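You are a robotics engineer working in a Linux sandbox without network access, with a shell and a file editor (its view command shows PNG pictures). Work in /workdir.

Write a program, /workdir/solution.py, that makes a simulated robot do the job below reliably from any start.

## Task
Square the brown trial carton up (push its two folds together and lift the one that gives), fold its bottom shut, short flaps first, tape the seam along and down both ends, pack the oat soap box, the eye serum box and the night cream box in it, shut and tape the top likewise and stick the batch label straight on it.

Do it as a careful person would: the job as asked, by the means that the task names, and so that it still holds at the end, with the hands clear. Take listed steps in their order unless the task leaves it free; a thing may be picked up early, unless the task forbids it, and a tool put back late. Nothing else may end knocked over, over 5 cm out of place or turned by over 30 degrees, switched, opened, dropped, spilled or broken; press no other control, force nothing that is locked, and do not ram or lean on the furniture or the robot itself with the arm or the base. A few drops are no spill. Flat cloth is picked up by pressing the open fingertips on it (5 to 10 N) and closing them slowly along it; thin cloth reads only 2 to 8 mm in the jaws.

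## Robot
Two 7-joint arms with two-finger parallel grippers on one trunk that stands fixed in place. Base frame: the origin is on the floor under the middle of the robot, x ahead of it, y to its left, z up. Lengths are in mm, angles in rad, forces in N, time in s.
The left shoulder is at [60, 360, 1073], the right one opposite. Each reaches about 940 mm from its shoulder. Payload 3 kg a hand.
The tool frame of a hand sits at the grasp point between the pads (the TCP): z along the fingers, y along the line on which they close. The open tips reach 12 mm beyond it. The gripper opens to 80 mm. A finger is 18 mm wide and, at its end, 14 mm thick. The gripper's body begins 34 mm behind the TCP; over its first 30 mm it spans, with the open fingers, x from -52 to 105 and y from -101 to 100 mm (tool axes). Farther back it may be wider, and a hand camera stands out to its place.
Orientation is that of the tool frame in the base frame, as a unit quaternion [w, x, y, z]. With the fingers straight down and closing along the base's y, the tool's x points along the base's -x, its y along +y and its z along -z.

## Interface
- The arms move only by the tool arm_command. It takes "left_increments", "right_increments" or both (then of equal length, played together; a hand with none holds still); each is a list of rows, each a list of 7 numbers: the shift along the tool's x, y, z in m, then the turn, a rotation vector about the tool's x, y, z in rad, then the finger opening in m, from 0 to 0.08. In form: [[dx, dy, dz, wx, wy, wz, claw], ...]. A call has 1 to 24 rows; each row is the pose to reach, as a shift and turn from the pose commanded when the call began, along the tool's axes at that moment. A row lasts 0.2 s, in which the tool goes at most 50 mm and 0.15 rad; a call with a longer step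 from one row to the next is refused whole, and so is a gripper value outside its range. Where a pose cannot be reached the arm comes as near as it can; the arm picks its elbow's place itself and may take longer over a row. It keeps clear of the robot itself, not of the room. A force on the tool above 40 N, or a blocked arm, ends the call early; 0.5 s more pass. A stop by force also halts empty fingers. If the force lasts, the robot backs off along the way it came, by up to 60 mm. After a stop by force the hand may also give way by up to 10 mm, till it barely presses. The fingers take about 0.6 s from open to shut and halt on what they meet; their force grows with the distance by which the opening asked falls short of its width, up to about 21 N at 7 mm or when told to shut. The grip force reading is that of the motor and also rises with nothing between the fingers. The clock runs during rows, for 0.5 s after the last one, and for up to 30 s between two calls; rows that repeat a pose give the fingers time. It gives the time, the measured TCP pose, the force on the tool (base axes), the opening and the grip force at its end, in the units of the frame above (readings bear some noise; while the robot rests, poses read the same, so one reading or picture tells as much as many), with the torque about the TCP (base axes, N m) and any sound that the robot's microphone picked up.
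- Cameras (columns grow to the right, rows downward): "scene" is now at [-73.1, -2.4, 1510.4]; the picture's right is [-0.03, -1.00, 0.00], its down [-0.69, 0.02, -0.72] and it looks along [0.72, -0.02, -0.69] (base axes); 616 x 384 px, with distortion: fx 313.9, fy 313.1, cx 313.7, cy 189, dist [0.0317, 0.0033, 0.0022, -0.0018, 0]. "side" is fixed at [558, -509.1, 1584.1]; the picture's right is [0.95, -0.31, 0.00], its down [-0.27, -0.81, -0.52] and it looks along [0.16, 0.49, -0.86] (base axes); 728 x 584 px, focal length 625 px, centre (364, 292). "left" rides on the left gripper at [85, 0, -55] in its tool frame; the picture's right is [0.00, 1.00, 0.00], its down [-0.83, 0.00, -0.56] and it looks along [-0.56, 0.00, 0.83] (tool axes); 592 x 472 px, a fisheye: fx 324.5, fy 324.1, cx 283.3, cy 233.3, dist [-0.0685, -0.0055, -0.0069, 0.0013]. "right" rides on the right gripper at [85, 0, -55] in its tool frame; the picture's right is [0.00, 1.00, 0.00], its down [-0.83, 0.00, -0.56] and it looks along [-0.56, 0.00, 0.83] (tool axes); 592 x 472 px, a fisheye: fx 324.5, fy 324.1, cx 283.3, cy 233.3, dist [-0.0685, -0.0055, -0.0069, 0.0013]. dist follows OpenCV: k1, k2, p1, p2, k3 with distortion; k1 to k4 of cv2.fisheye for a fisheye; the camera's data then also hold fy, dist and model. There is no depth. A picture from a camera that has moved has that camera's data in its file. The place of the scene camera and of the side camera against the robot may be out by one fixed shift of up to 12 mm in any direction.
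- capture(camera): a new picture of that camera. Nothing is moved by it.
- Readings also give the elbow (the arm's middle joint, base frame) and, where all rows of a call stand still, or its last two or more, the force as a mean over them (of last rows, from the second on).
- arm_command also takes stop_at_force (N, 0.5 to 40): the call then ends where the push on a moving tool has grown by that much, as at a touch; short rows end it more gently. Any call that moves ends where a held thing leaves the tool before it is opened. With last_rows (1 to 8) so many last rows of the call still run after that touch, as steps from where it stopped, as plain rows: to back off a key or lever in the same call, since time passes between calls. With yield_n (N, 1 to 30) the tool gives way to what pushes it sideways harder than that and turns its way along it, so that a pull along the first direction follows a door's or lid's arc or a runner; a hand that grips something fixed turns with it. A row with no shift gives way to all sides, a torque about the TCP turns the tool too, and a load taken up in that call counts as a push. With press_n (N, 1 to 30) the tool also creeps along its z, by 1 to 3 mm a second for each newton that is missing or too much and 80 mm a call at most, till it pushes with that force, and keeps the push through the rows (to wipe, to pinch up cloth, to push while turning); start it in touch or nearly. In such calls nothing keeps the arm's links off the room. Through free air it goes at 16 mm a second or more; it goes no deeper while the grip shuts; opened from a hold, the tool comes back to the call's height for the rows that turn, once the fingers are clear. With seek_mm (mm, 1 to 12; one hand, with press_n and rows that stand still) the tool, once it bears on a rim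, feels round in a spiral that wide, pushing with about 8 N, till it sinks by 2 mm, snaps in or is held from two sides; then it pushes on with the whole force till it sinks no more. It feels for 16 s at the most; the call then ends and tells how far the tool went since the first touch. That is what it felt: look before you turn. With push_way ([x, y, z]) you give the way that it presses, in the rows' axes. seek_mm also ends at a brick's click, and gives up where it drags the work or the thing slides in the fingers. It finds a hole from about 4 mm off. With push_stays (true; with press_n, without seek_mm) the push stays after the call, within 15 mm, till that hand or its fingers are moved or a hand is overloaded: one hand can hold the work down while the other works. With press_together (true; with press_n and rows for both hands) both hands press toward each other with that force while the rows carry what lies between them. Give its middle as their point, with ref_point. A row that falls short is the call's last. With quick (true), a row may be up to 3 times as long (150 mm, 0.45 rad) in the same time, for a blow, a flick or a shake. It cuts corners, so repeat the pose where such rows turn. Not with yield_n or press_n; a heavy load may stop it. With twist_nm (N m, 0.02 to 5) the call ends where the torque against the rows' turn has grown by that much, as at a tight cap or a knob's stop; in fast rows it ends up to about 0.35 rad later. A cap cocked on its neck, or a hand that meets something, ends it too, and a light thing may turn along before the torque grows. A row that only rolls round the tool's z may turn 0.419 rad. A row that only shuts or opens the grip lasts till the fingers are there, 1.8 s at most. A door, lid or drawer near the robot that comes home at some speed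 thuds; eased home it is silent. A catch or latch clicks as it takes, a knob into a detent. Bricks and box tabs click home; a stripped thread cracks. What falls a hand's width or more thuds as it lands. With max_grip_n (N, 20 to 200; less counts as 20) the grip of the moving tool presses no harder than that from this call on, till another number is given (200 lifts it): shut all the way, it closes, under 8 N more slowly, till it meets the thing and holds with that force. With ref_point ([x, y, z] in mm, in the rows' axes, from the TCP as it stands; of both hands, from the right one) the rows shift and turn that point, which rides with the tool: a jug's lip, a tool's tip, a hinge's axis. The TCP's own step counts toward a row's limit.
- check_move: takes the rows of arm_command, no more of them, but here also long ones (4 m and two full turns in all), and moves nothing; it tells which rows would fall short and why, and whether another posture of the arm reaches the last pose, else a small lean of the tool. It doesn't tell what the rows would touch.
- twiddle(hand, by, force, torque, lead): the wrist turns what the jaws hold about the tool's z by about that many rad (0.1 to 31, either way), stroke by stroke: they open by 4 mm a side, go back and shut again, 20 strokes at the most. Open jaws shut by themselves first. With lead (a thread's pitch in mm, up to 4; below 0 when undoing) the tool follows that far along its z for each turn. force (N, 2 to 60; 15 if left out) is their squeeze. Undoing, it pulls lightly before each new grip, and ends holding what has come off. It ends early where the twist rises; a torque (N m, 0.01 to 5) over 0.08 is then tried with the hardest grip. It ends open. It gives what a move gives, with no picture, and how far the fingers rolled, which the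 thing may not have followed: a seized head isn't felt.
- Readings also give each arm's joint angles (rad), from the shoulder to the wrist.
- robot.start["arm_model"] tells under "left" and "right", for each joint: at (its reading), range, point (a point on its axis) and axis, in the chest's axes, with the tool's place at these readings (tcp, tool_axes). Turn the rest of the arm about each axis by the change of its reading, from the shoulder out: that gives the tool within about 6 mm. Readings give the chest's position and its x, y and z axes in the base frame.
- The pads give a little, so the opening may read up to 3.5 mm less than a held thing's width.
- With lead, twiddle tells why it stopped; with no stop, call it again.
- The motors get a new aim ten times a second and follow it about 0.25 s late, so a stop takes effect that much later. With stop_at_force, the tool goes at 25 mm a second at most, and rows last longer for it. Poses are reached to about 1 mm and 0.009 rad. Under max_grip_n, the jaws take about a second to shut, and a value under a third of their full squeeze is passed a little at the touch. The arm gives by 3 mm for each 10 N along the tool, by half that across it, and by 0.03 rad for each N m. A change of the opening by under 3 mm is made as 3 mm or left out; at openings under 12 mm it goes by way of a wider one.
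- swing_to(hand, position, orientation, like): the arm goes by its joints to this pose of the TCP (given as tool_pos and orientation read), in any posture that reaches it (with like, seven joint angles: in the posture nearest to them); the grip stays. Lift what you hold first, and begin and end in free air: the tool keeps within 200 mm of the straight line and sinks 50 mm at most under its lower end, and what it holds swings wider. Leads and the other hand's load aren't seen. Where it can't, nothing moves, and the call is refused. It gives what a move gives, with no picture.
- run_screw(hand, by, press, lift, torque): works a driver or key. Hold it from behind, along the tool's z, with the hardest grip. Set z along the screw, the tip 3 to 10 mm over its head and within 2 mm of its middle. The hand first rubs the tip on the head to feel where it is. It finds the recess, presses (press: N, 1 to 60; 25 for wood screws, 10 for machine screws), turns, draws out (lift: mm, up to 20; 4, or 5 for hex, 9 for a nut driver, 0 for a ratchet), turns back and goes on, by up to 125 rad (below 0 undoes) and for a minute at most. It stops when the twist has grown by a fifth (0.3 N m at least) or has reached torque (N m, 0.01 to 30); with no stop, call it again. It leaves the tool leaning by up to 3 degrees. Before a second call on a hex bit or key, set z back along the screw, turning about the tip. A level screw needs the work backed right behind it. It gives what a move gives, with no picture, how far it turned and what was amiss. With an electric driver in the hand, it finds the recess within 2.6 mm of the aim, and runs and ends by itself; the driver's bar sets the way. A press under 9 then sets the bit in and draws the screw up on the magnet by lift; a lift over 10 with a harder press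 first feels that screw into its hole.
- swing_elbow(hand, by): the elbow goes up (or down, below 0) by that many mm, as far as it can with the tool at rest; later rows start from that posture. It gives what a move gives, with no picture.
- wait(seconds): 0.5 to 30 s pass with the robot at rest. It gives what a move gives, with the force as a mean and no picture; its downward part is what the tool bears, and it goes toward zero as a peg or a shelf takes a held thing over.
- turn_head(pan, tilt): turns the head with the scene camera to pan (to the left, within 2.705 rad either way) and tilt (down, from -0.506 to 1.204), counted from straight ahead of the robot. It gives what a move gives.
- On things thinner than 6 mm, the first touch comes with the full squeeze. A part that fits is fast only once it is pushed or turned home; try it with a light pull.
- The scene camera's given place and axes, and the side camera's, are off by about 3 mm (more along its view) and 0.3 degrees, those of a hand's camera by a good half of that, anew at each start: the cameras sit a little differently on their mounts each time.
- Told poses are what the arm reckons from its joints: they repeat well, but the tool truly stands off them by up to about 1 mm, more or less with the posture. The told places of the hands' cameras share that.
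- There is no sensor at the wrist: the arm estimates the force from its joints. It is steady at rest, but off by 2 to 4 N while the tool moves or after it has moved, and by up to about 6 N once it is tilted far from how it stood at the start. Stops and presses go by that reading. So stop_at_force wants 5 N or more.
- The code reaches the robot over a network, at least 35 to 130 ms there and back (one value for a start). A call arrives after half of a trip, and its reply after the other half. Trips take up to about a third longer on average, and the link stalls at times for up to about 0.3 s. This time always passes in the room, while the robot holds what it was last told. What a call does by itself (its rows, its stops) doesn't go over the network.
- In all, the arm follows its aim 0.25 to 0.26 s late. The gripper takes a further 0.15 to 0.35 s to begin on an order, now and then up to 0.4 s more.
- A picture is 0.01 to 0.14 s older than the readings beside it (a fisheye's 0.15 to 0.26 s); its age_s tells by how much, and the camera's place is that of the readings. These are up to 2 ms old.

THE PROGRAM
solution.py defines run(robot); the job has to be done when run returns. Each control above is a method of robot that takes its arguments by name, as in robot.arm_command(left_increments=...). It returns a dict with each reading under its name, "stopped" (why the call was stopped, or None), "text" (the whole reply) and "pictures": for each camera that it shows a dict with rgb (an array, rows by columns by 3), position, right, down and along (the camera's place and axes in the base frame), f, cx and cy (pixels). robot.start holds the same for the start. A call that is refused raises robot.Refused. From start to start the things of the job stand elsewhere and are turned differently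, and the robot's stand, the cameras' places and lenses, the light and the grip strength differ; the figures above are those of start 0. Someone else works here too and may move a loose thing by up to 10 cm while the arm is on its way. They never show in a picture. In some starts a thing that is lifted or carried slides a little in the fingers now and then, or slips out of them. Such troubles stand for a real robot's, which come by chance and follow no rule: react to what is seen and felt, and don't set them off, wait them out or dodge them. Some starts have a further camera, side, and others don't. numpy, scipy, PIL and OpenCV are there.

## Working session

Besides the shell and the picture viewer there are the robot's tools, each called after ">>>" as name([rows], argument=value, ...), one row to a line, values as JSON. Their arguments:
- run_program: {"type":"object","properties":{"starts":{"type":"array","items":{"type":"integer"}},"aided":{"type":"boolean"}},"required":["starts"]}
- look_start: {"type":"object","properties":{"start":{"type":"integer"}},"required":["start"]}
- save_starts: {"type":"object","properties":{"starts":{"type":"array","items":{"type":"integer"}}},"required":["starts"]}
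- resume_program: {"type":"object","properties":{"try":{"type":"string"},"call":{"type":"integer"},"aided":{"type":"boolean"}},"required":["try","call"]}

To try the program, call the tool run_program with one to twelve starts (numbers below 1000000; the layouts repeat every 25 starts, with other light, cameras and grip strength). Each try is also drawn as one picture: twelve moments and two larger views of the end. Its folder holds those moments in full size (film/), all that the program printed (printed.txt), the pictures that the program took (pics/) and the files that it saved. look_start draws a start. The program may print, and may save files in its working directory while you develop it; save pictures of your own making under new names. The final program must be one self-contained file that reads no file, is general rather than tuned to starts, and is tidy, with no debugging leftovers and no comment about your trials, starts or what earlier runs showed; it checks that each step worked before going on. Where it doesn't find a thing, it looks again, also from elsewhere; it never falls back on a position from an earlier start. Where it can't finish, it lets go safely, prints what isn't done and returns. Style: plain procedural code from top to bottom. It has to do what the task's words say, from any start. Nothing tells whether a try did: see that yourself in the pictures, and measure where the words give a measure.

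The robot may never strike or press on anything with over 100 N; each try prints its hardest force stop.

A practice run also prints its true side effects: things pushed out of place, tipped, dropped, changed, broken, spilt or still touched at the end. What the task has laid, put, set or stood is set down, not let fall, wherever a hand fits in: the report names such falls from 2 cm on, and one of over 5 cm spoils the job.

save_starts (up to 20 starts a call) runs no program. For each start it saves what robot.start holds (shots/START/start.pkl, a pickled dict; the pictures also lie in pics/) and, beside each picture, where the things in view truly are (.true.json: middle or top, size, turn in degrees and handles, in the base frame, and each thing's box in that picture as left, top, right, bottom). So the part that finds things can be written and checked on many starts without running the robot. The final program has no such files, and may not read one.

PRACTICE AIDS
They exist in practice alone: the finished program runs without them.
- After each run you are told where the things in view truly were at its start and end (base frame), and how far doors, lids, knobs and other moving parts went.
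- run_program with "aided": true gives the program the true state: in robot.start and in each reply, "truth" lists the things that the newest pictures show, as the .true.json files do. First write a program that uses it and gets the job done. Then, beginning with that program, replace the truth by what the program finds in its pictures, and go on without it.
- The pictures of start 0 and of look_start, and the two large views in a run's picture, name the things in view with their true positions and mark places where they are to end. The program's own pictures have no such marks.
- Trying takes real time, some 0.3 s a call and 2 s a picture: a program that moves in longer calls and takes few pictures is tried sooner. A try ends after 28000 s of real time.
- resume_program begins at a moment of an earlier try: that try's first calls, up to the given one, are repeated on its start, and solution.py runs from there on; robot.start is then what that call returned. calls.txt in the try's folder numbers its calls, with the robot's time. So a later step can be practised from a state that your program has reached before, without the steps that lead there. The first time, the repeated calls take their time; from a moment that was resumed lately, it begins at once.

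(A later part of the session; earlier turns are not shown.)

```bash
cd /workdir; cat src/e_tape.py src/g_label.py
```

```text
# ---------------------------------------------------------------- the tape gun

def find_left(what, locate, near):
    """Looks for the gun or the label with the left hand: where it is expected, where the head sees it, elsewhere."""
    for near in [near, "head", *[vec(x, S["edge"] + y, TABLE) for y in (1020, 880) for x in (720, 620)]]:
        if isinstance(near, str):
            rest("left")
            near = (locate(snapshot("scene")) or [None])[0]
        found = None if near is None else locate(look_down("left", near, 980))
        if found:
            return found
    raise RuntimeError(f"the {what} was not found")


def find_label():
    S["label"] = find_left("batch label", locate_label, S.get("label", [None])[0])
    p, yaw = S["label"]
    S["feeder"] = level(p + 14 * heading(yaw), TABLE), yaw, (144, 118, FEEDER_TOP - TABLE)
    return p, yaw


def find_gun():
    """Finds the tape gun, and turns it back over where it has fallen on its back."""
    for _ in range(7):
        p, yaw, overturned = find_left("tape gun", locate_gun, S.get("gun", [None])[0])
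        S["gun"] = p, yaw
        if not overturned:
            return p, yaw
        free = S["feeder"][0] + vec(-55, 182, 0), 24.0
        if np.linalg.norm(p - free[0]) < 20 and abs(wrap(yaw - free[1])) < 8:
            turn_gun_over()
        else:
            drag_gun(free, vec(22, -11, 62), 56)
    raise RuntimeError("the tape gun could not be turned back over")


def on_handle(gun, z, tilt=COCKED):
    return level(gun[0], z), facing(gun[1] + 180, tilt)


def holds_gun():
    return 17 < gap("left") < 27


def drag_gun(goal, offset=48 * UP, width=22.0):
    """Nips the top of the gun, with the hand above the feeder, and draws it over the table.

    By default it nips the handle; offset and width give another part, from the handle's grasp point on the table.
    """
    def nip(gun, up):
        return gun[0] + turned(UP, gun[1]) @ offset + up * UP, facing(gun[1] + 180)
    travel("left", nip(S["gun"], 82), 930, claw=width + 22)
    feel("left", nip(S["gun"], 0)[0])
    held_up = S["aim"]["left"][0][2] - nip(goal, 0)[0][2]
    attempt({"left": [S["aim"]["left"]]}, claw=0)
    show("nip", "left")  #DEV
    if -7 < gap("left") - width < 16 and not attempt({"left": [nip(goal, held_up)]}, step=6, turn=0.04):
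        S["gun"] = goal
    move("left", claw=width + 22)
    shift("left", 50 * UP, step=20)


def turn_gun_over():
    """Lifts the overturned gun by the end of its handle till it hangs, turns it about and lays it down again.

    The fingers then point ahead, so that the nose trails as it comes down.
    """
    p, yaw = S["gun"]
    end = p - 71 * heading(yaw)

    def at(ahead, up, way, tilt=0.0):
        return end + ahead * heading(yaw) + up * UP, facing(yaw + way, tilt)
    travel("left", at(0, 90, 180), 930, claw=44)
    feel("left", at(0, 22, 180)[0])
    attempt({"left": [S["aim"]["left"]]}, claw=19)
    lifting = [(0, 180, 180), (70, 245, 180), (150, 272, 180), (160, 330, 180), (160, 330, 90), (160, 330, 0)]
    lowering = [(290 - 285 * cos(rise), 32 + 272 * sin(rise), 0, -38 * sin(rise) ** 2) for rise in range(80, -1, -10)]
    for stop in lifting + lowering:
        if gap("left") > 20:
            attempt({"left": [at(*stop)]}, step=10, turn=0.08)
            show("flip", "left"); gun_in_hand()  #DEV
    move("left", claw=44)
    shift("left", 80 * UP, step=20)


def gun_room(gun):
    """The room that the gun, and the hand deep on its handle, have to the feeder and the carton."""
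    p, r = on_handle(gun, TABLE + TIP, 0)
    points = np.vstack([hand_points(on_handle(gun, p[2]), 40), p + lattice(-203, -30, -45, 80, -30, 10) @ r.T])
    return room(points, [S["feeder"], (*S["carton"], (LENGTH, WIDTH, 230))])


def free_place(gun):
    """The nearest place of the gun in which the hand gets down round its handle."""
    for _, x, y in sorted((np.hypot(x, y), x, y) for x in range(-150, 151, 10) for y in range(-150, 151, 10)):
        place = gun[0] + vec(x, y, 0), gun[1]
        further = place[0] + 15 * unit(place[0] - shoulder("left")), gun[1]
        if place[0][0] > S["front"] + 60 and in_reach("left", on_handle(further, TABLE + TIP)) and gun_room(place) > 14:
            return place
    raise RuntimeError("there is no room for the hand round the tape gun's handle")


def gun_ready():
    """The way from above the table to where the gun waits, upright and clear of the carton."""
    return [(vec(690, 460, 1050), facing(190)), (vec(690, 340, 1110), axes(-Y, UP + 0.5 * X))]


def lift_gun(gun):
    """Shuts the hand on the handle and lifts the gun a little. Tells whether it holds."""
    for claw in (28, 19, 0):
        attempt({"left": [S["aim"]["left"]]}, claw=claw)
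    return holds_gun() and not attempt({"left": [on_handle(gun, TABLE + 40)]}, step=6) and holds_gun()


def take_gun():
    """Takes the gun deep in the left hand, with the palm on its handle."""
    find_label()
    for _ in range(6):
        gun = find_gun()
        S.setdefault("gun home", gun)
        grasp = on_handle(gun, TABLE + TIP + 1.7)
        if gun_room(gun) < 6 or not in_reach("left", grasp):
            drag_gun(free_place(gun))
            continue
        travel("left", on_handle(gun, TABLE + 90), 930, claw=40)
        if not feel("left", grasp[0] + 6 * UP):
            attempt({"left": [grasp]}, step=1.2)
            show("deep", "left")  #DEV
            if lift_gun(gun):
                S["held"]["left"], S["cocked"] = "gun", COCKED
                gun_in_hand()  #DEV
                follow({"left": [on_handle(gun, 900)]}, step=12)
                if DROP: return  #DEV
                return follow({"left": route("left", gun_ready()[0], 1000) + gun_ready()[1:]}, step=30, turn=0.1)
        move("left", claw=40)
        move("left", *on_handle(gun, TABLE + 100), step=20)
    raise RuntimeError("the tape gun could not be picked up")


def lay_gun_down():
    """Lays the gun down near where it was at first, but with room for the hand."""
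    gun = S["gun"] = free_place(S["gun home"])
    high = [drawn_in("left", (level(p, 1200), r)) for p, r in (S["aim"]["left"], gun_ready()[1])]
    follow({"left": [*high, *gun_ready()[::-1], on_handle(gun, 900), on_handle(gun, TABLE + 100)]}, step=30, turn=0.1)
    follow({"left": [on_handle(gun, TABLE + 35)]}, step=12)
    attempt({"left": [on_handle(gun, TABLE + TIP + 2.6)]}, step=2)
    move("left", claw=40)
    S["held"]["left"] = None
    shift("left", 90 * UP, step=20)


def return_gun():
    """Draws the gun back to where it lay at first."""
    home = S["gun home"]
    for _ in range(4):
        p, yaw = find_gun()
        if np.linalg.norm(p - home[0]) < 20 and abs(wrap(yaw - home[1])) < 8:
            return
        drag_gun((home[0] + 6 * heading(home[1] + 90), home[1]))
    raise RuntimeError("the tape gun is not back in its place")


# ---------------------------------------------------------------- taping

def on_carton(along, across, z):
    """A point given along and across the seam, from the carton's middle."""
    middle, yaw = S["carton"]
    return level(middle + along * heading(yaw) + across * heading(yaw + 90), z)


def rolling(along, z, lean, twist=0.0, askew=0.0):
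    """The pose that has the axle of the gun's roller over the seam and the gun leaning ahead by an angle.

    The hand leans by twist more than the gun, which so is pried round in the jaws and pressed against a wall.
    With the gun a little askew to the seam, the wrist can twist further.
    """
    ahead = heading(S["carton"][1] + askew)
    r = axes(np.cross(ahead, UP), ahead * sin(lean) + UP * cos(lean))
    return on_carton(along, 0, z) - r @ ROLLER, r @ turned(UP, -SAG * sin(lean) - twist) @ turned(Y, -S["cocked"])


def astride(z):
    """The pose that has the open right fingertips on both long flaps, at the near end of the seam."""
    return by_tip(on_carton(-78, 0, z), facing(S["carton"][1] + 180, 8))


def at_the_side(z):
    """The pose that has the right fingertips near the hinge of the right flap, with the hand clear of the gun."""
    return by_tip(on_carton(0, -57, z), facing(S["carton"][1] - 100, 45))


def roll(*stops, step=5):
    """Takes the roller through stops, each as for rolling(), as near as the arm reaches."""
    why = attempt({"left": [rolling(*stop) for stop in stops]}, step=step, turn=0.1)
    roller()  #DEV
    need(why in (None, "out of reach"), f"the tape gun was stopped ({why})")
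    need(15 < gap("left") < 36, "the tape gun left the hand")


def roller_held_up():
    """By how much the roller is kept from the height asked, which tells how hard it presses."""
    is_at, asked = [p + r @ ROLLER for p, r in (measured("left"), S["aim"]["left"])]
    return is_at[2] - asked[2]


def leverage():
    """The moment in N m with which the gun tries to turn in the jaws."""
    return vec(*S["last"]["left_moment"]) @ measured("left")[1][:, 2]


def pry(along, z, lean, askew, moment, most):
    """Twists the hand till the roller presses on a wall with that moment. Returns the twist.

    It ends early where the carton gives way instead of the jaws, or where the jaws or the wrist near their end.
    """
    idle, share = leverage(), 0.0
    for twist in np.sign(moment) * np.arange(2, most + 1, 2):
        before, shut = share, gap("left")
        roll((along, z, lean, twist, askew))
        share = (leverage() - idle) / moment
        gives_way = before > max(share, 0.6) and gap("left") < shut + 0.35
        if share > 1 or gives_way or gap("left") > 28.5 or S["last"]["left_joint angles"][6] > 2.02:
            break
    return twist


def roll_to_far_end(top, most):
    """Rolls on over the edge and down the far wall, and raises the handle there till the blade cuts.

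    The hand twists by most at the most to press the roller on that wall.
    """
    wall, askew = END + 17, 10
    roll((END - 6, top + 3, 41), step=7)
    roll((END + 34, top + 6, 49), (END + 36, top - 14, 55, 0, askew))
    twist = pry(wall, top - 14, 55, askew, 0.75, most)
    roll((wall, top - LEG, 55, twist, askew), step=4)
    peek()  #DEV
    S["sounds"] = []
    for lean in range(46, 21, -4):
        roll((wall, top - LEG, lean, twist, askew))
        if "snap" in S["sounds"]:
            break
    roll((wall + 14, top - LEG, lean, 0, askew), (END + 36, top - LEG + 10, 35), (END + 36, top + 60, 35), step=12)
    need("snap" in S["sounds"], "the tape was not cut")
    gun_in_hand()  #DEV


def touch_seam(top):
    """Presses the roller on the seam. Returns the height of the carton's top as the gun in the hand feels it.

    Where the tape does not take, the gun has swung aside in the jaws, and the hand tries other leans.
    """
    for S["cocked"] in COCKED + vec(1.5, 5, -2, -5.5):
        roll((25, top + 22, 45), step=10)
        gun_in_hand()  #DEV
        S["sounds"] = []
        for z in np.arange(top + 12, top - 9, -4):
            roll((25, z, 45), step=4)
            if roller_held_up() > 2.5:
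                break
        felt = z + roller_held_up() - 12
        roll((29, felt + 6, 45), step=4)
        if "rip" in S["sounds"]:
            return felt
        roll((25, top + 22, 45), step=10)
    raise RuntimeError("the tape does not take")


def tack_flaps(top):
    """Holds the long flaps down and tapes the far half of the seam, so that they stay shut by themselves.

    Returns the height of the carton's top as the gun feels it.
    """
    travel("right", astride(top + 90), top + 150, claw=70)
    follow({"right": [astride(top + 60), astride(top - 10)]}, step=8)
    show("hold", "right"); peek()  #DEV
    need(measured("right")[0][2] < top + TIP + 6, "the long flaps do not go down")
    p, r = rolling(25, top + 50, 45)
    follow({"left": [(p + 120 * heading(S["carton"][1] + 83) + 60 * UP, r), (p, r)]}, turn=0.1)
    felt = touch_seam(top)
    roll_to_far_end(felt, 2)
    S["flaps"] = SHUT
    follow({"right": [astride(top + 50)]}, step=15)
    peek("tacked")  #DEV
    return felt


def tape_seam(top, felt):
    """Runs one strip up the near wall, along the seam and down the far wall."""
    travel("right", at_the_side(top + 50), top + 70, claw=0)
    follow({"right": [at_the_side(top - 5)]}, step=8)
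    show("side", "right"); peek()  #DEV
    S["sounds"] = []  #DEV
    roll((0, felt + 60, 10), (-END - 28, felt + 50, 10), step=40)
    roll((-END - 24, felt - LEG, 15), step=15)
    twist = pry(-END - 13, felt - LEG, 15, 0, -0.8, 12)
    roll((-END - 13, felt - 3, 15, twist), step=4)
    roll((-END - 12, felt - 3, 15), (-END - 12, felt + 15, 18), (-END + 6, felt + 17, 41))
    roll((-END + 10, felt + 8, 41), (0, felt + 6, 41))
    peek()  #DEV
    roll_to_far_end(felt, 16)
    follow({"right": [at_the_side(top + 50)]}, step=15)


def taped(hinge):
    """Looks at the seam and at both ends. Tells whether tape lies all along them."""
    find_carton(hinge, SHUT)
    yaw = S["carton"][1]
    good = tape_shows(snapshot("right"), on_carton(0, 0, hinge + 1.5), heading(yaw + 90), heading(yaw), END - 10)
    for hand, side in (("right", -1), ("left", 1)):
        picture = look_from(hand, on_carton(side * 225, side * 100, hinge + 100), yaw + 128 - 90 * side, 14)
        good &= tape_shows(picture, on_carton(side * END, 0, hinge - 24), heading(yaw + 90), UP, 16)
        rest(hand)
    return good


def tape_shut(hinge):
    if S["flaps"] == SHUT:
        find_gun()
        rest("left")
        if taped(hinge):
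            return
    top = hinge + 1.5
    place_for_work(hinge, S["flaps"])
    take_gun()
    find_carton(hinge, S["flaps"])
    need(stands_at(work_place(), SLANT), "the carton has left its place")
    tape_seam(top, tack_flaps(top))
    lay_gun_down()
    rest(*HANDS)
    need(taped(hinge), "tape is missing on the seam or on an end")


# ---------------------------------------------------------------- the label

def pointing(p, way, pitch):
    """The pose that has the pads one above the other, sloping down by pitch toward an azimuth.

    The fingers come in slantwise from the left, since the wrist cannot bend straight ahead.
    """
    return p, axes(heading(way) * cos(pitch) - UP * sin(pitch), heading(way - 90)) @ turned(Y, 28)


def at_feeder(back, up):
    """A pose of the left hand, given from the free end of the label on the feeder."""
    p, yaw = S["label"]
    return pointing(p - (53 + back) * heading(yaw) + up * UP, yaw, 35)


def take_label():
    """Pinches the label's free end and peels it off the feeder."""
    S["label"] = locate_label(look_from("left", level(find_label()[0], 1050))) or S["label"]
    rest("left")
    travel("left", at_feeder(40, 60), 930, claw=24, turn=0.1)
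    follow({"left": [at_feeder(25, 10)]}, step=15)
    follow({"left": [at_feeder(10, 6), at_feeder(0, 1)]}, step=4)
    attempt({"left": [at_feeder(0, 15)]}, claw=0)
    S["held"]["left"] = "label"
    show("shut", "left")  #DEV
    follow({"left": [at_feeder(2, 18), at_feeder(6, 24), at_feeder(11, 48), at_feeder(16, 78)]}, step=4)
    follow({"left": [at_feeder(16, 150)]}, step=12)


def put_label_back():
    travel("left", at_feeder(-60, 130), 975, step=25, turn=0.08)
    follow({"left": [at_feeder(-60, 100), at_feeder(-25, 75), at_feeder(0, 26)]}, step=8)
    move("left", claw=24)
    S["held"]["left"] = None
    follow({"left": [at_feeder(40, 40), at_feeder(40, 130)]}, step=8)


def label_in_hand():
    """By what angle the label hangs askew in the left hand and how far aside it is held; None if it does not show."""
    p, yaw = S["aim"]["left"][0], S["carton"][1]
    down = -heading(yaw) * cos(55) - UP * sin(55)
    picture = look_from("right", p + 60 * down + 260 * np.cross(heading(yaw + 90), down), yaw + 180, 21)
    print(true("batch label"), p)  #DEV
    view = chart(picture, p + 58 * down, heading(yaw + 90), down, (70, 34), 1.0)
    rows = [(24 + k, (cells[0] + cells[-1]) / 2 - 70)
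            for k, cells in enumerate(map(np.flatnonzero, tinted(view, "white")))
            if len(cells) and 68 < cells[-1] - cells[0] < 86]
    if len(rows) < 40:
        return None
    slope, aside = np.polyfit(*zip(*rows), 1)
    print("    label in hand", len(rows), np.degrees(np.arctan(slope)), aside)  #DEV
    return np.degrees(np.arctan(slope)), aside


def dab(along, across, top, tilt=0.0):
    """Presses the right fingertips on the top of the carton."""
    p, r = by_tip(on_carton(along, across, top + 9 * sin(tilt)), facing(S["carton"][1] + 180, tilt))
    move("right", p + 12 * UP, r, step=20)
    need(feel("right", p - 8 * UP, 7), "the top of the carton was not met")


def lay_label(top):
    """Rolls the label down on the near long flap, from its hanging end on, and holds it there while letting go."""
    def at(lift, up=0.0, askew=0.0, aside=0.0):
        p = on_carton(-29 + 76 * cos(lift), LABEL_OUT - aside, top + 25 + 76 * sin(lift) + up)
        p, r = pointing(p, S["carton"][1] + 180, 45)
        return p, r @ turned(Y, -askew)
    if not S["held"]["left"]:
        take_label()
    find_carton(top - 1.5, SHUT)
    rest("right")
    travel("left", at(53, 30), 975, step=25, turn=0.08)
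    pause(1.5)
    hanging = label_in_hand()
    if hanging is None:
        S["held"]["left"] = None
    need(hanging, "the label is not in the hand")
    follow({"left": [at(53, 30, *hanging), at(53, 0, *hanging)]}, step=6)
    follow({"left": [at(lift, 0, *hanging) for lift in range(52, -1, -4)]}, step=4)
    show("laid", "left")  #DEV
    travel("right", by_tip(on_carton(-75, LABEL_OUT, top + 40), facing(S["carton"][1] + 180, 25)), 930, claw=36)
    dab(-38, LABEL_OUT, top, 25)
    shift("right", -7 * UP, step=4)
    move("left", claw=12)
    S["held"]["left"] = None
    follow({"left": [drawn_back(S["aim"]["left"], 35)]}, step=3)
    follow({"left": [drawn_back(S["aim"]["left"], 100)]})
    show("away"); peek("away", "scene"); print(true("batch label"))  #DEV
    shift("right", 60 * UP, step=20)
    rest("left")


def label_on_carton(top):
    """The label's place along and across the seam, and the angle between its length and the seam."""
    find_carton(top - 1.5, SHUT)
    middle, yaw = S["carton"]
    found = label_in(chart(snapshot("right"), level(middle, top), X, Y, (95, 130), 1.0), yaw + 180)
    need(found, "the label does not lie flat on the carton")
    return *((found[0] - middle) @ turned(UP, yaw))[:2], wrap(found[1] - yaw, 180)


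def press_label(top):
    """Presses the label down from end to end."""
    place_in_the_open(top - 1.5)
    along, across, _ = label_on_carton(top)
    travel("right", by_tip(on_carton(along - 46, across, top + 30), facing(S["carton"][1] + 180)), 930, claw=30)
    for more in range(-46, 47, 23):
        dab(along + more, across, top)
        shift("right", 12 * UP)
    along, across, askew = label_on_carton(top)
    print("    label", along, across, askew)  #DEV
    need(abs(askew) < 5 and abs(across) < 44 and abs(along) < 50, "the label does not lie straight on the carton")
```

```bash
cd /workdir; cat runs/099_start323/log.txt | cut -c1-220 | head -80; ls runs/099_start323; cat src/overlay.py; cat brief
```

```text
STEP 0 find the table @0 t=0
   table 556.0 -509.0
STEP 1 set the boxes aside @5 t=6
    box oat soap box (array([ 724.6, -354.9]), 77, 52.0) true ([726.0, -355.0, 745.0], -102.0, 0)
    box eye serum box (array([ 714.5, -158.6]), 171, 34.0) true ([716.0, -160.0, 747.0], 171.0, 0)
    box night cream box (array([ 782.5, -242.2]), 93, 40.0) true ([784.0, -244.0, 750.0], 94.0, 0)
> take_box @14 t=16
    box oat soap box (array([ 727. , -356.4]), 78, 52.0) true ([726.0, -355.0, 745.0], -102.0, 0)
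   !! 21 stopped in row 4 (right hand): the held thing left the tool; the commanded pose is now the measured one
    box oat soap box (array([ 727.7, -356.8]), 78, 52.0) true ([727.0, -356.0, 745.0], -102.0, 0)
> take_box @25 t=34
    box night cream box (array([ 785.5, -245.3]), 94, 52.0) true ([784.0, -244.0, 750.0], 94.0, 0)
    grip 25.8
    park night cream box [ 784.7 -232.4  761. ] lean [  0.   0. -57.] -> [ 681. -447.  730.]
    box night cream box (array([ 685.1, -445.9]), 173, 52.0) true ([681.0, -447.0, 750.0], 172.0, 0)
> take_box @38 t=58
    box eye serum box (array([ 715.4, -157.9]), 171, 34.0) true ([716.0, -160.0, 747.0], 171.0, 0)
    grip 35.8
    park eye serum box [ 715.4 -157.9  755. ] lean [  0.   0. -57.] -> [ 821. -447.  730.]
    box eye serum box (array([ 821.1, -445.4]), 174, 34.0) true ([822.0, -447.0, 747.0], 173.0, 0)
> take_box @52 t=85
    box oat soap box None true ([727.0, -356.0, 745.0], -102.0, 0)
    box oat soap box (array([ 725.8, -354.8]), 78, 52.0) true ([727.0, -356.0, 745.0], -102.0, 0)
> take_box @57 t=90
    box oat soap box (array([ 725.8, -354.8]), 78, 52.0) true ([727.0, -356.0, 745.0], -102.0, 0)
> take_box @59 t=92
    box oat soap box (array([ 725.8, -354.9]), 78, 52.0) true ([727.0, -356.0, 745.0], -102.0, 0)
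> take_box @61 t=94
    box oat soap box (array([ 725.8, -354.8]), 78, 52.0) true ([727.0, -356.0, 745.0], -102.0, 0)
> take_box @63 t=96
    box oat soap box (array([ 725.7, -354.8]), 78, 52.0) true ([727.0, -356.0, 745.0], -102.0, 0)
> take_box @65 t=97
    box oat soap box (array([ 725.8, -354.8]), 78, 52.0) true ([727.0, -356.0, 745.0], -102.0, 0)
> take_box @67 t=99
    box oat soap box (array([ 725.7, -354.9]), 78, 52.0) true ([727.0, -356.0, 745.0], -102.0, 0)
> take_box @69 t=101
    box oat soap box (array([ 725.8, -354.8]), 78, 52.0) true ([727.0, -356.0, 745.0], -102.0, 0)
> take_box @71 t=103
    box oat soap box (array([ 725.8, -354.8]), 78, 52.0) true ([727.0, -356.0, 745.0], -102.0, 0)
    TROUBLE park_boxes the boxes could not be set aside 73
    box oat soap box (array([ 725.3, -355. ]), 78, 52.0) true ([727.0, -356.0, 745.0], -102.0, 0)
    box eye serum box (array([ 820.4, -446.2]), 173, 34.0) true ([822.0, -447.0, 747.0], 173.0, 0)
    box night cream box (array([ 678.9, -445.5]), 173, 52.0) true ([681.0, -447.0, 750.0], 172.0, 0)
> take_box @89 t=124
    box eye serum box (array([ 821.1, -445.4]), 174, 34.0) true ([822.0, -447.0, 747.0], 173.0, 0)
    grip 32.4
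    park eye serum box [ 821.1 -445.4  755. ] lean [  0.   0. -57.] -> [ 821. -447.  730.]
    box eye serum box (array([ 820.8, -444.7]), 173, 34.0) true ([822.0, -447.0, 747.0], 173.0, 0)
> take_box @102 t=142
    box night cream box (array([ 681.8, -447.4]), 173, 52.0) true ([681.0, -447.0, 750.0], 172.0, 0)
    grip 25.9
    park night cream box [ 681.8 -447.4  761. ] lean [  0.   0. -57.] -> [ 671. -447.  730.]
    box night cream box (array([ 670.1, -445.6]), 82, 52.0) true ([671.0, -447.0, 750.0], 82.0, 0)
> take_box @115 t=175
    box oat soap box (array([ 725.6, -353.5]), 78, 52.0) true ([727.0, -356.0, 745.0], -102.0, 0)
> take_box @117 t=177
    box oat soap box (array([ 725.7, -353.4]), 78, 52.0) true ([727.0, -356.0, 745.0], -102.0, 0)
> take_box @119 t=178
    box oat soap box (array([ 725.7, -353.4]), 78, 52.0) true ([727.0, -356.0, 745.0], -102.0, 0)
> take_box @121 t=180
    box oat soap box (array([ 725.7, -353.3]), 78, 52.0) true ([727.0, -356.0, 745.0], -102.0, 0)
> take_box @123 t=182
    box oat soap box (array([ 725.7, -353.3]), 78, 52.0) true ([727.0, -356.0, 745.0], -102.0, 0)
> take_box @125 t=184
    box oat soap box (array([ 725.6, -353.3]), 78, 52.0) true ([727.0, -356.0, 745.0], -102.0, 0)
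> take_box @127 t=186
    box oat soap box (array([ 725.6, -353.4]), 78, 52.0) true ([727.0, -356.0, 745.0], -102.0, 0)
> take_box @129 t=188
    box oat soap box (array([ 725.6, -353.4]), 78, 52.0) true ([727.0, -356.0, 745.0], -102.0, 0)
> take_box @131 t=190
    box oat soap box (array([ 725.6, -353.5]), 78, 52.0) true ([727.0, -356.0, 745.0], -102.0, 0)
> take_box @133 t=191
    box oat soap box (array([ 725.6, -353.4]), 78, 52.0) true ([727.0, -356.0, 745.0], -102.0, 0)
    TROUBLE park_boxes the boxes could not be set aside 135
    box oat soap box (array([ 725.5, -354.7]), 78, 52.0) true ([727.0, -356.0, 745.0], -102.0, 0)
    box eye serum box (array([ 820.4, -445.6]), 173, 34.0) true ([822.0, -447.0, 747.0], 173.0, 0)
    box night cream box (array([ 670.2, -446. ]), 172, 52.0) true ([671.0, -447.0, 750.0], 82.0, 0)
> take_box @151 t=212
    box night cream box (array([ 672.6, -448.7]), 83, 52.0) true ([671.0, -447.0, 750.0], 82.0, 0)
    grip 23.2
calls.txt
film
film.png
joints.txt
log.txt
pics
printed.txt
solution.py
state.pkl


# ================= DEV OVERLAY =================
import pickle, base64, copy, zlib, traceback, time as _time, sys as _sys
np.set_printoptions(precision=1, suppress=True, linewidth=200)
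D = {"n": 0, "marks": [], "T": {}, "depth": 0}
class Proxy:
    def __init__(self, robot): self._r = robot; self.start = robot.start; self.Refused = robot.Refused
    def __getattr__(self, name):
        f = getattr(self._r, name)
        def call(**k):
            r = f(**k)
            D["n"] += 1
            if name == "capture":
                T = r.get("truth") or []
                if isinstance(T, dict): T = T["things"]
                D["new"] = {t["name"].replace("brown trial carton", "").strip() or "C": t for t in T}
                D["T"].update(D["new"])
                D.setdefault("truths", []).append((D["n"], k["camera"], D["new"]))
            else:
                open("joints.txt", "a").write(f"{D['n']} {name} " + " | ".join(f"{np.array(r[h + '_tool_pos'])} {np.round(np.degrees(r[h + '_joint angles'])).astype(int)} {np.round(r[h + '_elbow']).astype(int)}" for h in HANDS) + "\n")
                for l in r["text"].split("\n"):
                    if l.startswith("heard") and "rip" not in l: print("   **", D["n"], l[:100])
                if r.get("stopped") and "changed by as much" not in r["stopped"]: print("   !!", D["n"], r["stopped"][:150])
                if "out of reach" in r["text"]: print("   !!", D["n"], [l[:200] for l in r["text"].split("\n") if "out of reach" in l])
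            return r
        return call
def mark(name):
    D["marks"].append((name, D["n"], zlib.compress(pickle.dumps({k: v for k, v in S.items() if k not in ("robot", "last")}))))
def traced(name):
    f = globals()[name]
    def g(*a, **k):
        mark(name); print("  " * D["depth"] + f"> {name} @{D['n']} t={S['last']['time_s']:.0f}")
        D["depth"] += 1
        try: return f(*a, **k)
        finally: D["depth"] -= 1
    globals()[name] = g
def show(tag="", hands=HANDS):
    for h in ([hands] if isinstance(hands, str) else hands):
        p, R = measured(h)
        print(f"    [{tag}] @{D['n']} {h[0]} {p} e{p - S['aim'][h][0]} F{force(h)} g{gap(h)}")
def roller():
    m, yaw = S["carton"]; A = turned(UP, yaw)
    f = lambda pose: (pose[0] + pose[1] @ turned(Y, S.get('cocked', 0)) @ ROLLER - level(m, 0)) @ A
    p, R = measured('left'); rot = Rotation.from_matrix(S['aim']['left'][1].T @ R).as_rotvec()[2] / 0.03
    print(f"    roller @{D['n']} {f(measured('left'))} e {f(measured('left')) - f(S['aim']['left'])} F {(force('left') @ A)[[0, 2]]} M {vec(*S['last']['left_moment']) @ R[:, 2]:.2f} T {rot:.2f} g{gap('left')} R {(force('right') @ A)[[0, 2]]} {''.join(s[0] for s in S['sounds'])}")
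def gun_in_hand():
    S["robot"].capture(camera="scene")
    t = D["new"].get("blue tape gun"); p, R = measured("left")
    print("        gun in hand", t and (vec(*t["centre"]) - p) @ R, t and [(vec(*h) - p) @ R for h in t.get("handles", [])], t and t.get("handles") and "droop %.1f" % np.degrees((((vec(*t["centre"]) - vec(*t["handles"][0])) @ R)[2] + 0.7) / 94))
def peek(tag="", *cams):
    if not PEEK: return
    for cam in cams or (("side",) if D.get("side") else ("scene",)):
        if cam != "side" or D.get("side"): S["robot"].capture(camera=cam)
    said(tag)
def said(tag=""):
    d = D.get("new", {})
    short = lambda n: "".join(w[0] for w in n.split()[:2])
    text = " ".join(f"{short(n)}={t['now']:.0f}" for n, t in sorted(d.items()) if "now" in t)
    for a, b in (("left wall", "right wall"),):
        if a in d and b in d:
            p, q = np.array(d[a]["centre"]), np.array(d[b]["centre"]); text += f" | mid {(p + q) / 2} az {azimuth(p - q):.1f}"
    text += "".join(f" | {n} {t.get('centre', t.get('top'))} y{t['yaw']:.0f} t{t.get('tilt')}" for n, t in d.items() if n in ("C", "inside"))
    if d: print(f"    T {tag} @{D['n']}", text)
def true(name):
    t = D.get("new", {}).get(name)
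    return t and (t.get("centre"), t.get("yaw"), t.get("tilt"))
for _n in TRACE: 
    if _n in globals(): traced(_n)
_run = run
STRICT = False; DROP = False; FIRST, LAST = 0, 99
def go_on(first, last=99):
    global FIRST, LAST, begin
    FIRST, LAST = first, last
    keep, begin = begin, lambda robot: None
    try: _run(S["robot"])
    finally: begin = keep
def run(robot):
    t0 = _time.time()
    out = _sys.stdout; _sys.stdout = open("log.txt", "w", buffering=1)
    robot = Proxy(robot)
    D["side"] = "side" in robot.start.get("pictures", {})
    try:
        if SAVED:
            D["n"], D["side"], blob = pickle.loads(base64.b64decode(SAVED))
            S.update(pickle.loads(zlib.decompress(blob))); S.update(robot=robot, last=robot.start)
            if "left_tool_pos" not in S["last"]: pause(0.5)
        elif CODE: begin(robot)
        if CODE: exec(CODE, globals())
        else: _run(robot)
    except Exception:
        print("DEV EXC", D["n"], "".join(traceback.format_exc().splitlines(True)[-7:]))
    finally:
        mark("end")
        pickle.dump((D["side"], D["marks"], D.get("truths")), open("state.pkl", "wb"))
        print(f"END @{D['n']} t={S['last'].get('time_s')} real={_time.time() - t0:.0f}")
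        _sys.stdout.close(); _sys.stdout = out
        print("".join(l[:200] for l in open("log.txt").readlines()[-2:]))
#!/bin/bash
# short log of runs matching $1
for d in /workdir/runs/$1*; do echo "== $(basename $d)"; grep -E "^STEP|TROUBLE|!!|\*\*|DEV EXC|Error|Stopped|could not|^END|    label |The carton is" $d/log.txt | awk '/^STEP/{s=$2" "$(NF-1)" "$NF; next}{if(s){printf "[%s] ",s; s=""}; print}' | cut -c1-${2:-190}; done
```

```bash
cd /workdir; cat /tmp/parksim.py; grep -n "STEP 10" runs/099_start306/log.txt; sed -n '/STEP 10/,$p' runs/099_start306/log.txt | cut -c1-200
```

```text
import sys; sys.path.insert(0,'/workdir/src')
from off import *
from multiprocessing import Pool
def sim(a):
    s, seed = a
    rng = np.random.default_rng(seed); S.pop('carton',None)
    pic = load(f'/workdir/shots/{s}/pics/000_scene')
    st = pickle.load(open(f'/workdir/shots/{s}/start.pkl','rb'))
    S['chest']=vec(*st['chest position'])
    S['front'],S['edge']=table_edges(pic)
    if seed: S['front']+=rng.uniform(-9,9); S['edge']+=rng.uniform(-9,9)
    T={}
    for f in glob.glob(f'/workdir/shots/{s}/pics/*.true.json'):
        T.update({t['name']:t for t in json.load(open(f))['things']})
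    S['boxes']={n:(level(T[n]['centre'],TABLE),T[n]['yaw'],BOXES[n][1]) for n in BOXES}
    waiting=sorted(BOXES,key=lambda n:S['boxes'][n][0][1]); t0=time.time(); out=[]; worst=0
    for _ in range(12):
        n=waiting.pop(0); t1=time.time(); plan=parking(n); worst=max(worst,time.time()-t1)
        if plan:
            S['boxes'][n]=plan[2]+rng.uniform(-2,2,3)*[1,1,0],outward(plan[2]),S['boxes'][n][2]
            out.append(f"{n.split()[1]} {plan[2][0]-S['front']:.0f} lean {np.degrees(np.arccos(-plan[0][1][2,2])):.0f}")
        else: waiting.append(n); out.append('-')
        if not waiting: break
    ok=[]
    if not waiting:
        S['carton']=work_place(),SLANT
        for n in STOWED:
            g=stowing(n); ok.append(g and round(clearance(n,g[0]))); del S['boxes'][n]
    return f"{s} front {S['front']:.0f} edge {S['edge']:.0f} {out} stow {ok} t {worst:.1f}" + (" BAD" if waiting or None in ok else "")
if __name__=='__main__':
    with Pool(2) as P:
        R=P.map(sim,[(s,k) for k in range(4) for s in range(25)])
    print("\n".join(R[:25])); print("\n".join(r for r in R[25:] if 'BAD' in r))
204:STEP 10 pack the oat soap box @378 t=859
STEP 10 pack the oat soap box @378 t=859
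    fit [654.   56.6  40. ] 0.968
    T  @381 bt=-40 bw=91 ft=-40 lt=0 rt=-0 rw=89 | C [705.0, -2.0, 782.0] y-141 t90 | inside [657.0, 57.0, 738.0] y-141 tNone
    inside oat soap box []
> take_box @384 t=867
    box oat soap box (array([ 649.6, -441.1]), 172, 52.0) true ([650.0, -441.0, 745.0], 172.0, 0)
    grip 14.7
> stow @391 t=879
   !! 392 stopped in row 7 (right hand): the held thing left the tool; the commanded pose is now the measured one
    TROUBLE pack a move was stopped (stopped in row 7 (right hand): the held thing left the tool; the commanded pose is now the measured one) 392
    fit [653.9  56.5  39.9] 0.968
    T  @404 bt=-40 bw=91 ft=-40 lt=0 rt=-0 rw=89 | C [705.0, -2.0, 782.0] y-141 t90 | inside [657.0, 57.0, 738.0] y-141 tNone
    inside oat soap box []
> take_box @407 t=908
    box oat soap box (array([ 639. , -435.1]), 168, 52.0) true ([639.0, -435.0, 745.0], 168.0, 0)
    grip 13.9
> stow @414 t=920
   ** 416 heard: thud
   !! 416 stopped in row 16 (right hand): the held thing left the tool; the commanded pose is now the measured one
    TROUBLE pack a move was stopped (stopped in row 16 (right hand): the held thing left the tool; the commanded pose is now the measured one) 416
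    fit [652.1  55.2  38.4] 0.94
    T  @427 bt=-40 bw=91 ft=-40 lt=0 rt=-0 rw=89 | C [705.0, -2.0, 782.0] y-141 t90 | inside [657.0, 57.0, 738.0] y-141 tNone
    inside oat soap box []
> take_box @430 t=950
    box oat soap box None true ([596.0, -156.0, 756.0], 23.0, 90)
    box oat soap box None true ([596.0, -156.0, 756.0], 23.0, 90)
    box oat soap box (array([ 599.4, -154. ]), 23, 30.0) true ([596.0, -156.0, 756.0], 23.0, 90)
    fit [651.8  55.2  38.3] 0.94
    T  @447 bt=-40 bw=91 ft=-40 lt=0 rt=-0 rw=89 | C [705.0, -2.0, 782.0] y-141 t90 | inside [657.0, 57.0, 738.0] y-141 tNone
    fit [654.5  56.1  39.9] 0.97
    T  @450 bt=-40 bw=91 ft=-40 lt=0 rt=-0 | C [705.0, -2.0, 782.0] y-141 t90 | inside [657.0, 57.0, 738.0] y-141 tNone
    inside oat soap box []
> take_box @453 t=987
    box oat soap box (array([ 596.5, -157.6]), 23, 30.0) true ([596.0, -156.0, 756.0], 23.0, 90)
    grip 18.5
> stow @460 t=999
    [set] @464 r [639.   73.7 881. ] e[-0.1 -0.8  0.1] F[ 0.9 -1.2 -0.3] g29.0
    TROUBLE pack the oat soap box does not go down into the carton 464
Stopped: the oat soap box does not go down into the carton. Not done: pack the oat soap box, pack the night cream box, pack the eye serum box, fold the top shut, tape the top, slide the carton clear, 
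END @476 t=1045.9 real=1083
```

```bash
cd /workdir; sed -n '/lay_gun_down @56/,$p' runs/099_start318/log.txt | cut -c1-200 | head -40; sed -n '558,566p' runs/099_start318/joints.txt | cut -c1-200; grep -n "^56[0-4] " runs/099_start318/joints.txt | cut -c1-200; grep -E "^ *56[0-4]" runs/099_start318/calls.txt | cut -c1-300; ls runs/099_start318/film; grep -E "table |gun " runs/099_start318/log.txt | head
```

```text
> lay_gun_down @561 t=1263
   ** 562 heard: thud, thud
   !! 562 stopped in row 12 (left hand): the held thing left the tool; the commanded pose is now the measured one
    TROUBLE tape_shut a move was stopped (stopped in row 12 (left hand): the held thing left the tool; the commanded pose is now the measured one) 562
    TROUBLE tape_shut the tape gun was not found 588
    TROUBLE tape_shut the tape gun was not found 613
Stopped: the tape gun was not found. Not done: tape the top, slide the carton clear, lay the label on, press the label down, put the tape gun back, take the hands clear.
END @620 t=1342.1 real=1465
489:561 arm_command [ 843.8  188.9 1068.9] [ -2  35   9  88 103  51  89] [ 308  357 1285] | [694.    1.5 894.3] [  -5   57   38   75   14   64 -107] [ 364 -338 1191]
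490:562 arm_command [ 717.8  313.3 1201.1] [-19  22   5  94  84  96  92] [ 246  417 1335] | [693.7   2.  894.4] [  -5   57   38   75   14   64 -107] [ 364 -337 1191]
491:563 arm_command [ 717.9  313.1 1201. ] [-19  22   5  94  84  96  92] [ 246  417 1335] | [693.8   1.8 894.4] [  -5   57   38   75   15   64 -107] [ 364 -337 1191]
492:564 arm_command [ 715.4  337.9 1271.2] [-21  20   4  88  84  99 100] [ 235  421 1342] | [693.8   1.9 894.3] [  -5   57   38   75   14   64 -107] [ 364 -337 1191]
560 1262.1 s capture
561 1263.4 s arm_command
562 1266.5 s arm_command
563 1267.7 s arm_command
564 1269.7 s arm_command
00_0s.png
01_50s.png
02_98s.png
03_176s.png
04_285s.png
05_443s.png
06_536s.png
07_661s.png
08_815s.png
09_1060s.png
10_1208s.png
11_1342s.png
STEP 0 find the table @0 t=0
   table 547.0 -410.0
> take_gun @189 t=448
    gun [708.1 598.8  10.9] 0.85 False None
    gun [715.  597.2  10.6] 0.94 False ([764.0, 619.0, 759.0], 10.0, 0)
    gun [714.1 650.9  10.5] 0.94 False ([763.0, 673.0, 759.0], 10.0, 0)
        gun in hand [-53.2  16.5  -6. ] [array([ 39.,  -0., -22.])] droop 10.2
        gun in hand [-53.4  17.3  -5.8] [array([ 39.1,   0.5, -20.6])] droop 9.5
        gun in hand [-54.1  14.5  -6.2] [array([ 39.2,   3.3, -20.4])] droop 9.0
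        gun in hand [-59.8  13.1  -4.5] [array([ 34. ,   3.1, -20.2])] droop 10.0
```

View /workdir/runs/099_start318/film.png

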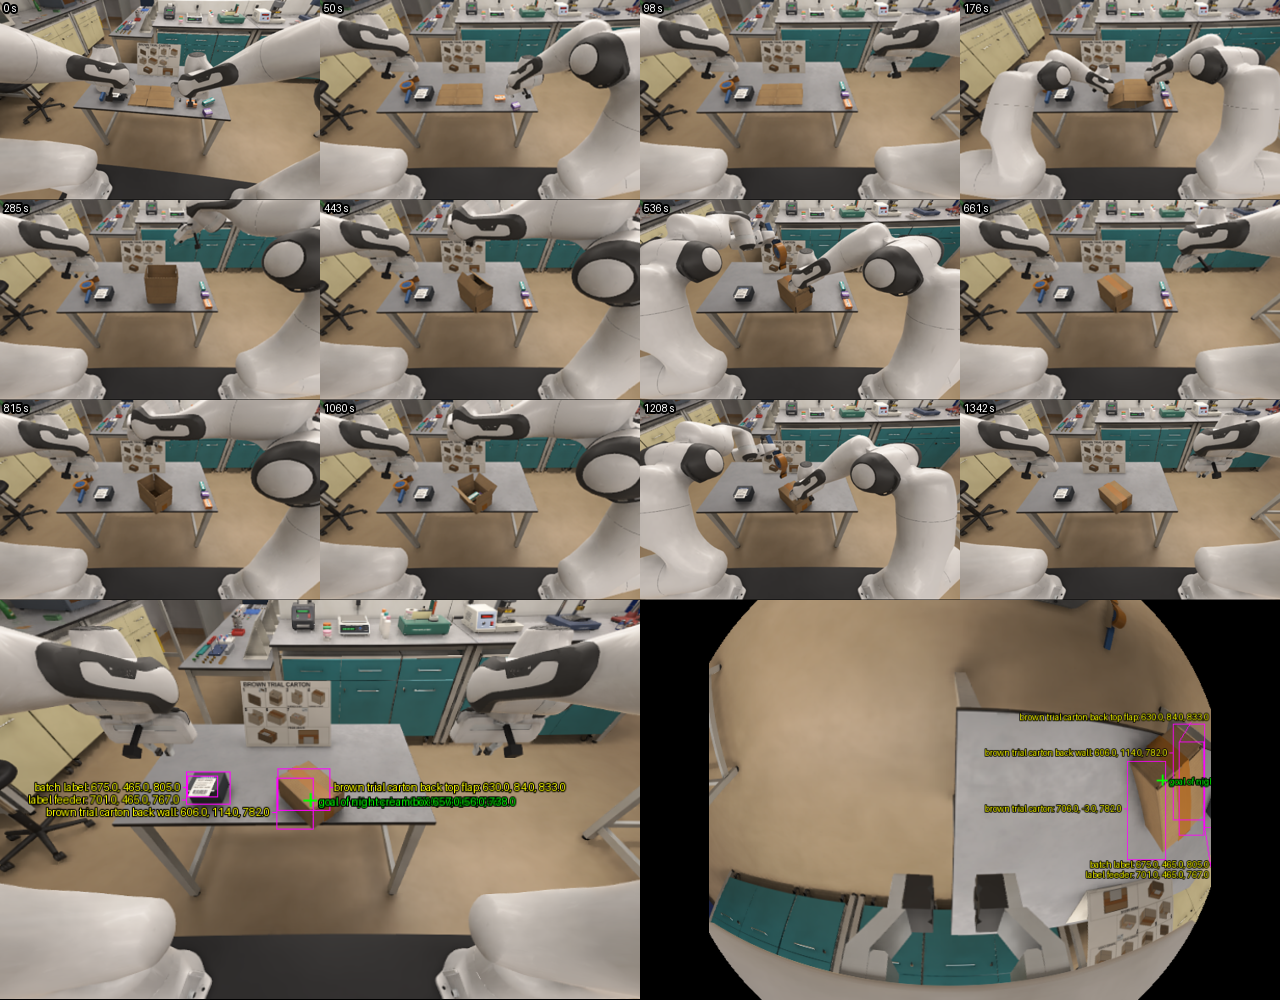

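```bash
cd /workdir; grep -E "gun in hand|> (take_gun|lay_gun|tack|tape_seam)" runs/099_start318/log.txt | cut -c1-160; sed -n '/tape_seam @5/,/lay_gun_down @56/p' runs/099_start318/log.txt | cut -c1-160 | tail -22; grep -l "held thing left" runs/0[89]*/log.txt | while read f; do echo $f; grep -B1 -E "held thing left" $f | grep "held thing" | cut -c1-70; done
```

```text
> take_gun @189 t=448
        gun in hand [-53.2  16.5  -6. ] [array([ 39.,  -0., -22.])] droop 10.2
> tack_flaps @224 t=502
        gun in hand [-53.4  17.3  -5.8] [array([ 39.1,   0.5, -20.6])] droop 9.5
        gun in hand [-54.1  14.5  -6.2] [array([ 39.2,   3.3, -20.4])] droop 9.0
> tape_seam @240 t=538
        gun in hand [-59.8  13.1  -4.5] [array([ 34. ,   3.1, -20.2])] droop 10.0
> lay_gun_down @265 t=589
> take_gun @496 t=1139
        gun in hand [-53.9  16.   -5.3] [array([ 37.8,  -1.4, -21.7])] droop 10.4
> tack_flaps @516 t=1174
        gun in hand [-53.2  17.8  -4.4] [array([ 38. ,   0.9, -21.4])] droop 10.7
        gun in hand [-54.3  15.1  -5. ] [array([ 38.9,   2.1, -21.1])] droop 10.3
> tape_seam @534 t=1210
        gun in hand [-61.   11.   -3.5] [array([ 33.2,   4.7, -19.9])] droop 10.5
> lay_gun_down @561 t=1263
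    roller @540 [-119.7   -0.3  789.8] e [-5.9 -0.3  1. ] F [-4.  -4.6] M -0.52 T -0.78 g22.1 R [-7.5 20.2] r
    roller @541 [-113.2   -0.3  789.3] e [-6.2 -0.3  0.6] F [-4.7 -4.5] M -0.68 T -0.74 g22.6 R [-7.2 20.1] r
    roller @542 [-112.3   -0.5  830.2] e [-5.3 -0.5  0.5] F [-3.9 -4.8] M -0.68 T -0.70 g22.6 R [-6.6 19.5] rrr
    roller @544 [-109.2   -0.4  852.8] e [ 0.6 -0.4  0.5] F [ 1.1 -3.8] M 0.17 T 0.08 g22.0 R [-7.3 20.4] rrr
    roller @545 [ -5.9   0.3 845.7] e [-3.1  0.3  4.4] F [-0.8  1.5] M -0.60 T -0.74 g22.3 R [-6.3 19.4] rrrrrr
    roller @546 [100.6   0.1 842.6] e [-3.6  0.1  4.3] F [-1.   1.9] M -0.63 T -0.74 g22.7 R [-6.6 20.1] rrrrrrrrr
    roller @547 [146.4  -1.2 822.7] e [ 0.3 -0.7  0.2] F [-1.5 -3.6] M 0.39 T -0.03 g22.3 R [-6.4 19.7] rrrrrrrrrr
    roller @548 [126.8  -0.4 826.1] e [ 4.1  0.9 -1.4] F [ 2.7 -1.6] M 0.76 T 0.50 g22.8 R [-5.8 19.8] rrrrrrrrrr
    roller @549 [122.5  -1.8 831.2] e [ 4.2  0.3 -1.5] F [ 2.5 -2.1] M 0.75 T 0.54 g23.5 R [-6.5 19.8] rrrrrrrrrr
    roller @550 [118.6  -1.6 836.3] e [ 4.4  1.2 -1.7] F [ 3.9 -2.5] M 1.01 T 0.72 g24.1 R [-6.7 20.3] rrrrrrrrrrr
    roller @551 [114.4  -2.7 842.1] e [ 4.2  0.8 -1.3] F [ 3.9 -2.9] M 0.83 T 0.62 g25.0 R [-6.8 20.3] rrrrrrrrrrr
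    roller @552 [110.4  -3.8 847.8] e [ 3.9  0.3 -1.3] F [ 5.2 -2.7] M 0.81 T 0.52 g25.8 R [-6.8 20.2] rrrrrrrrrrr
    roller @553 [107.9  -3.7 852.2] e [ 5.1  1.  -2.5] F [ 5.3 -2.5] M 0.83 T 0.70 g26.4 R [-6.7 20.3] rrrrrrrrrrr
    roller @554 [104.4  -4.5 857.8] e [ 4.9  0.9 -2.9] F [ 5.6 -3. ] M 1.12 T 0.75 g27.4 R [-7.3 20.7] rrrrrrrrrrr
    roller @555 [101.7  -4.5 862.7] e [ 5.4  1.4 -3.9] F [ 5.7 -3.7] M 1.09 T 0.92 g28.0 R [-6.9 20.4] rrrrrrrrrrrr
    roller @556 [101.8  -5.1 833.3] e [ 5.5  0.8 -3.3] F [ 4.9 -3.3] M 0.96 T 0.80 g27.8 R [-7.  20.3] rrrrrrrrrrrrr
    roller @557 [ 94.1  -6.6 828.2] e [ 4.3  0.5 -2. ] F [ 5.9 -4.1] M 0.93 T 0.59 g28.1 R [-6.6 20.1] 
   ** 558 heard: snap
    roller @558 [ 92.4  -6.3 825.5] e [ 5.2  1.2 -1.6] F [ 5.9 -4. ] M 1.13 T 0.54 g28.1 R [-6.4 20.2] s
    roller @559 [147.2  -0.2 894.6] e [ 0.8 -0.2 -0.1] F [ 0.5 -4.8] M 0.18 T 0.07 g24.2 R [-6.2 19.9] s
        gun in hand [-61.   11.   -3.5] [array([ 33.2,   4.7, -19.9])] droop 10.5
> lay_gun_down @561 t=1263
runs/083_start105/log.txt
   !! 164 stopped in row 4 (right hand): the held thing left the tool;
runs/083_start14/log.txt
   !! 450 stopped in row 7 (right hand): the held thing left the tool;
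    TROUBLE pack a move was stopped (stopped in row 7 (right hand): th
runs/089_start105/log.txt
   !! 398 stopped in row 4 (right hand): the held thing left the tool;
   !! 419 stopped in row 6 (right hand): the held thing left the tool;
    TROUBLE pack a move was stopped (stopped in row 6 (right hand): th
runs/089_start209/log.txt
   !! 398 stopped in row 7 (right hand): the held thing left the tool;
    TROUBLE pack a move was stopped (stopped in row 7 (right hand): th
runs/089_start210/log.txt
   !! 21 stopped in row 4 (right hand): the held thing left the tool; 
   !! 274 stopped in row 21 (left hand): the held thing left the tool;
    TROUBLE tape_shut a move was stopped (stopped in row 21 (left hand
runs/089_start216/log.txt
   !! 260 stopped in row 19 (left hand): the held thing left the tool;
    TROUBLE tape_shut a move was stopped (stopped in row 19 (left hand
runs/099_start304/log.txt
   !! 222 stopped in row 4 (left hand): the held thing left the tool; 
    TROUBLE tape_shut a move was stopped (stopped in row 4 (left hand)
   !! 462 stopped in row 4 (right hand): the held thing left the tool;
runs/099_start306/log.txt
   !! 21 stopped in row 4 (right hand): the held thing left the tool; 
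   !! 392 stopped in row 7 (right hand): the held thing left the tool;
    TROUBLE pack a move was stopped (stopped in row 7 (right hand): th
   !! 416 stopped in row 16 (right hand): the held thing left the tool
    TROUBLE pack a move was stopped (stopped in row 16 (right hand): t
runs/099_start318/log.txt
   !! 562 stopped in row 12 (left hand): the held thing left the tool;
    TROUBLE tape_shut a move was stopped (stopped in row 12 (left hand
runs/099_start319/log.txt
   !! 48 stopped in row 4 (right hand): the held thing left the tool; 
   !! 460 stopped in row 1 (right hand): the held thing left the tool;
    TROUBLE pack a move was stopped (stopped in row 1 (right hand): th
runs/099_start323/log.txt
   !! 21 stopped in row 4 (right hand): the held thing left the tool; 
```

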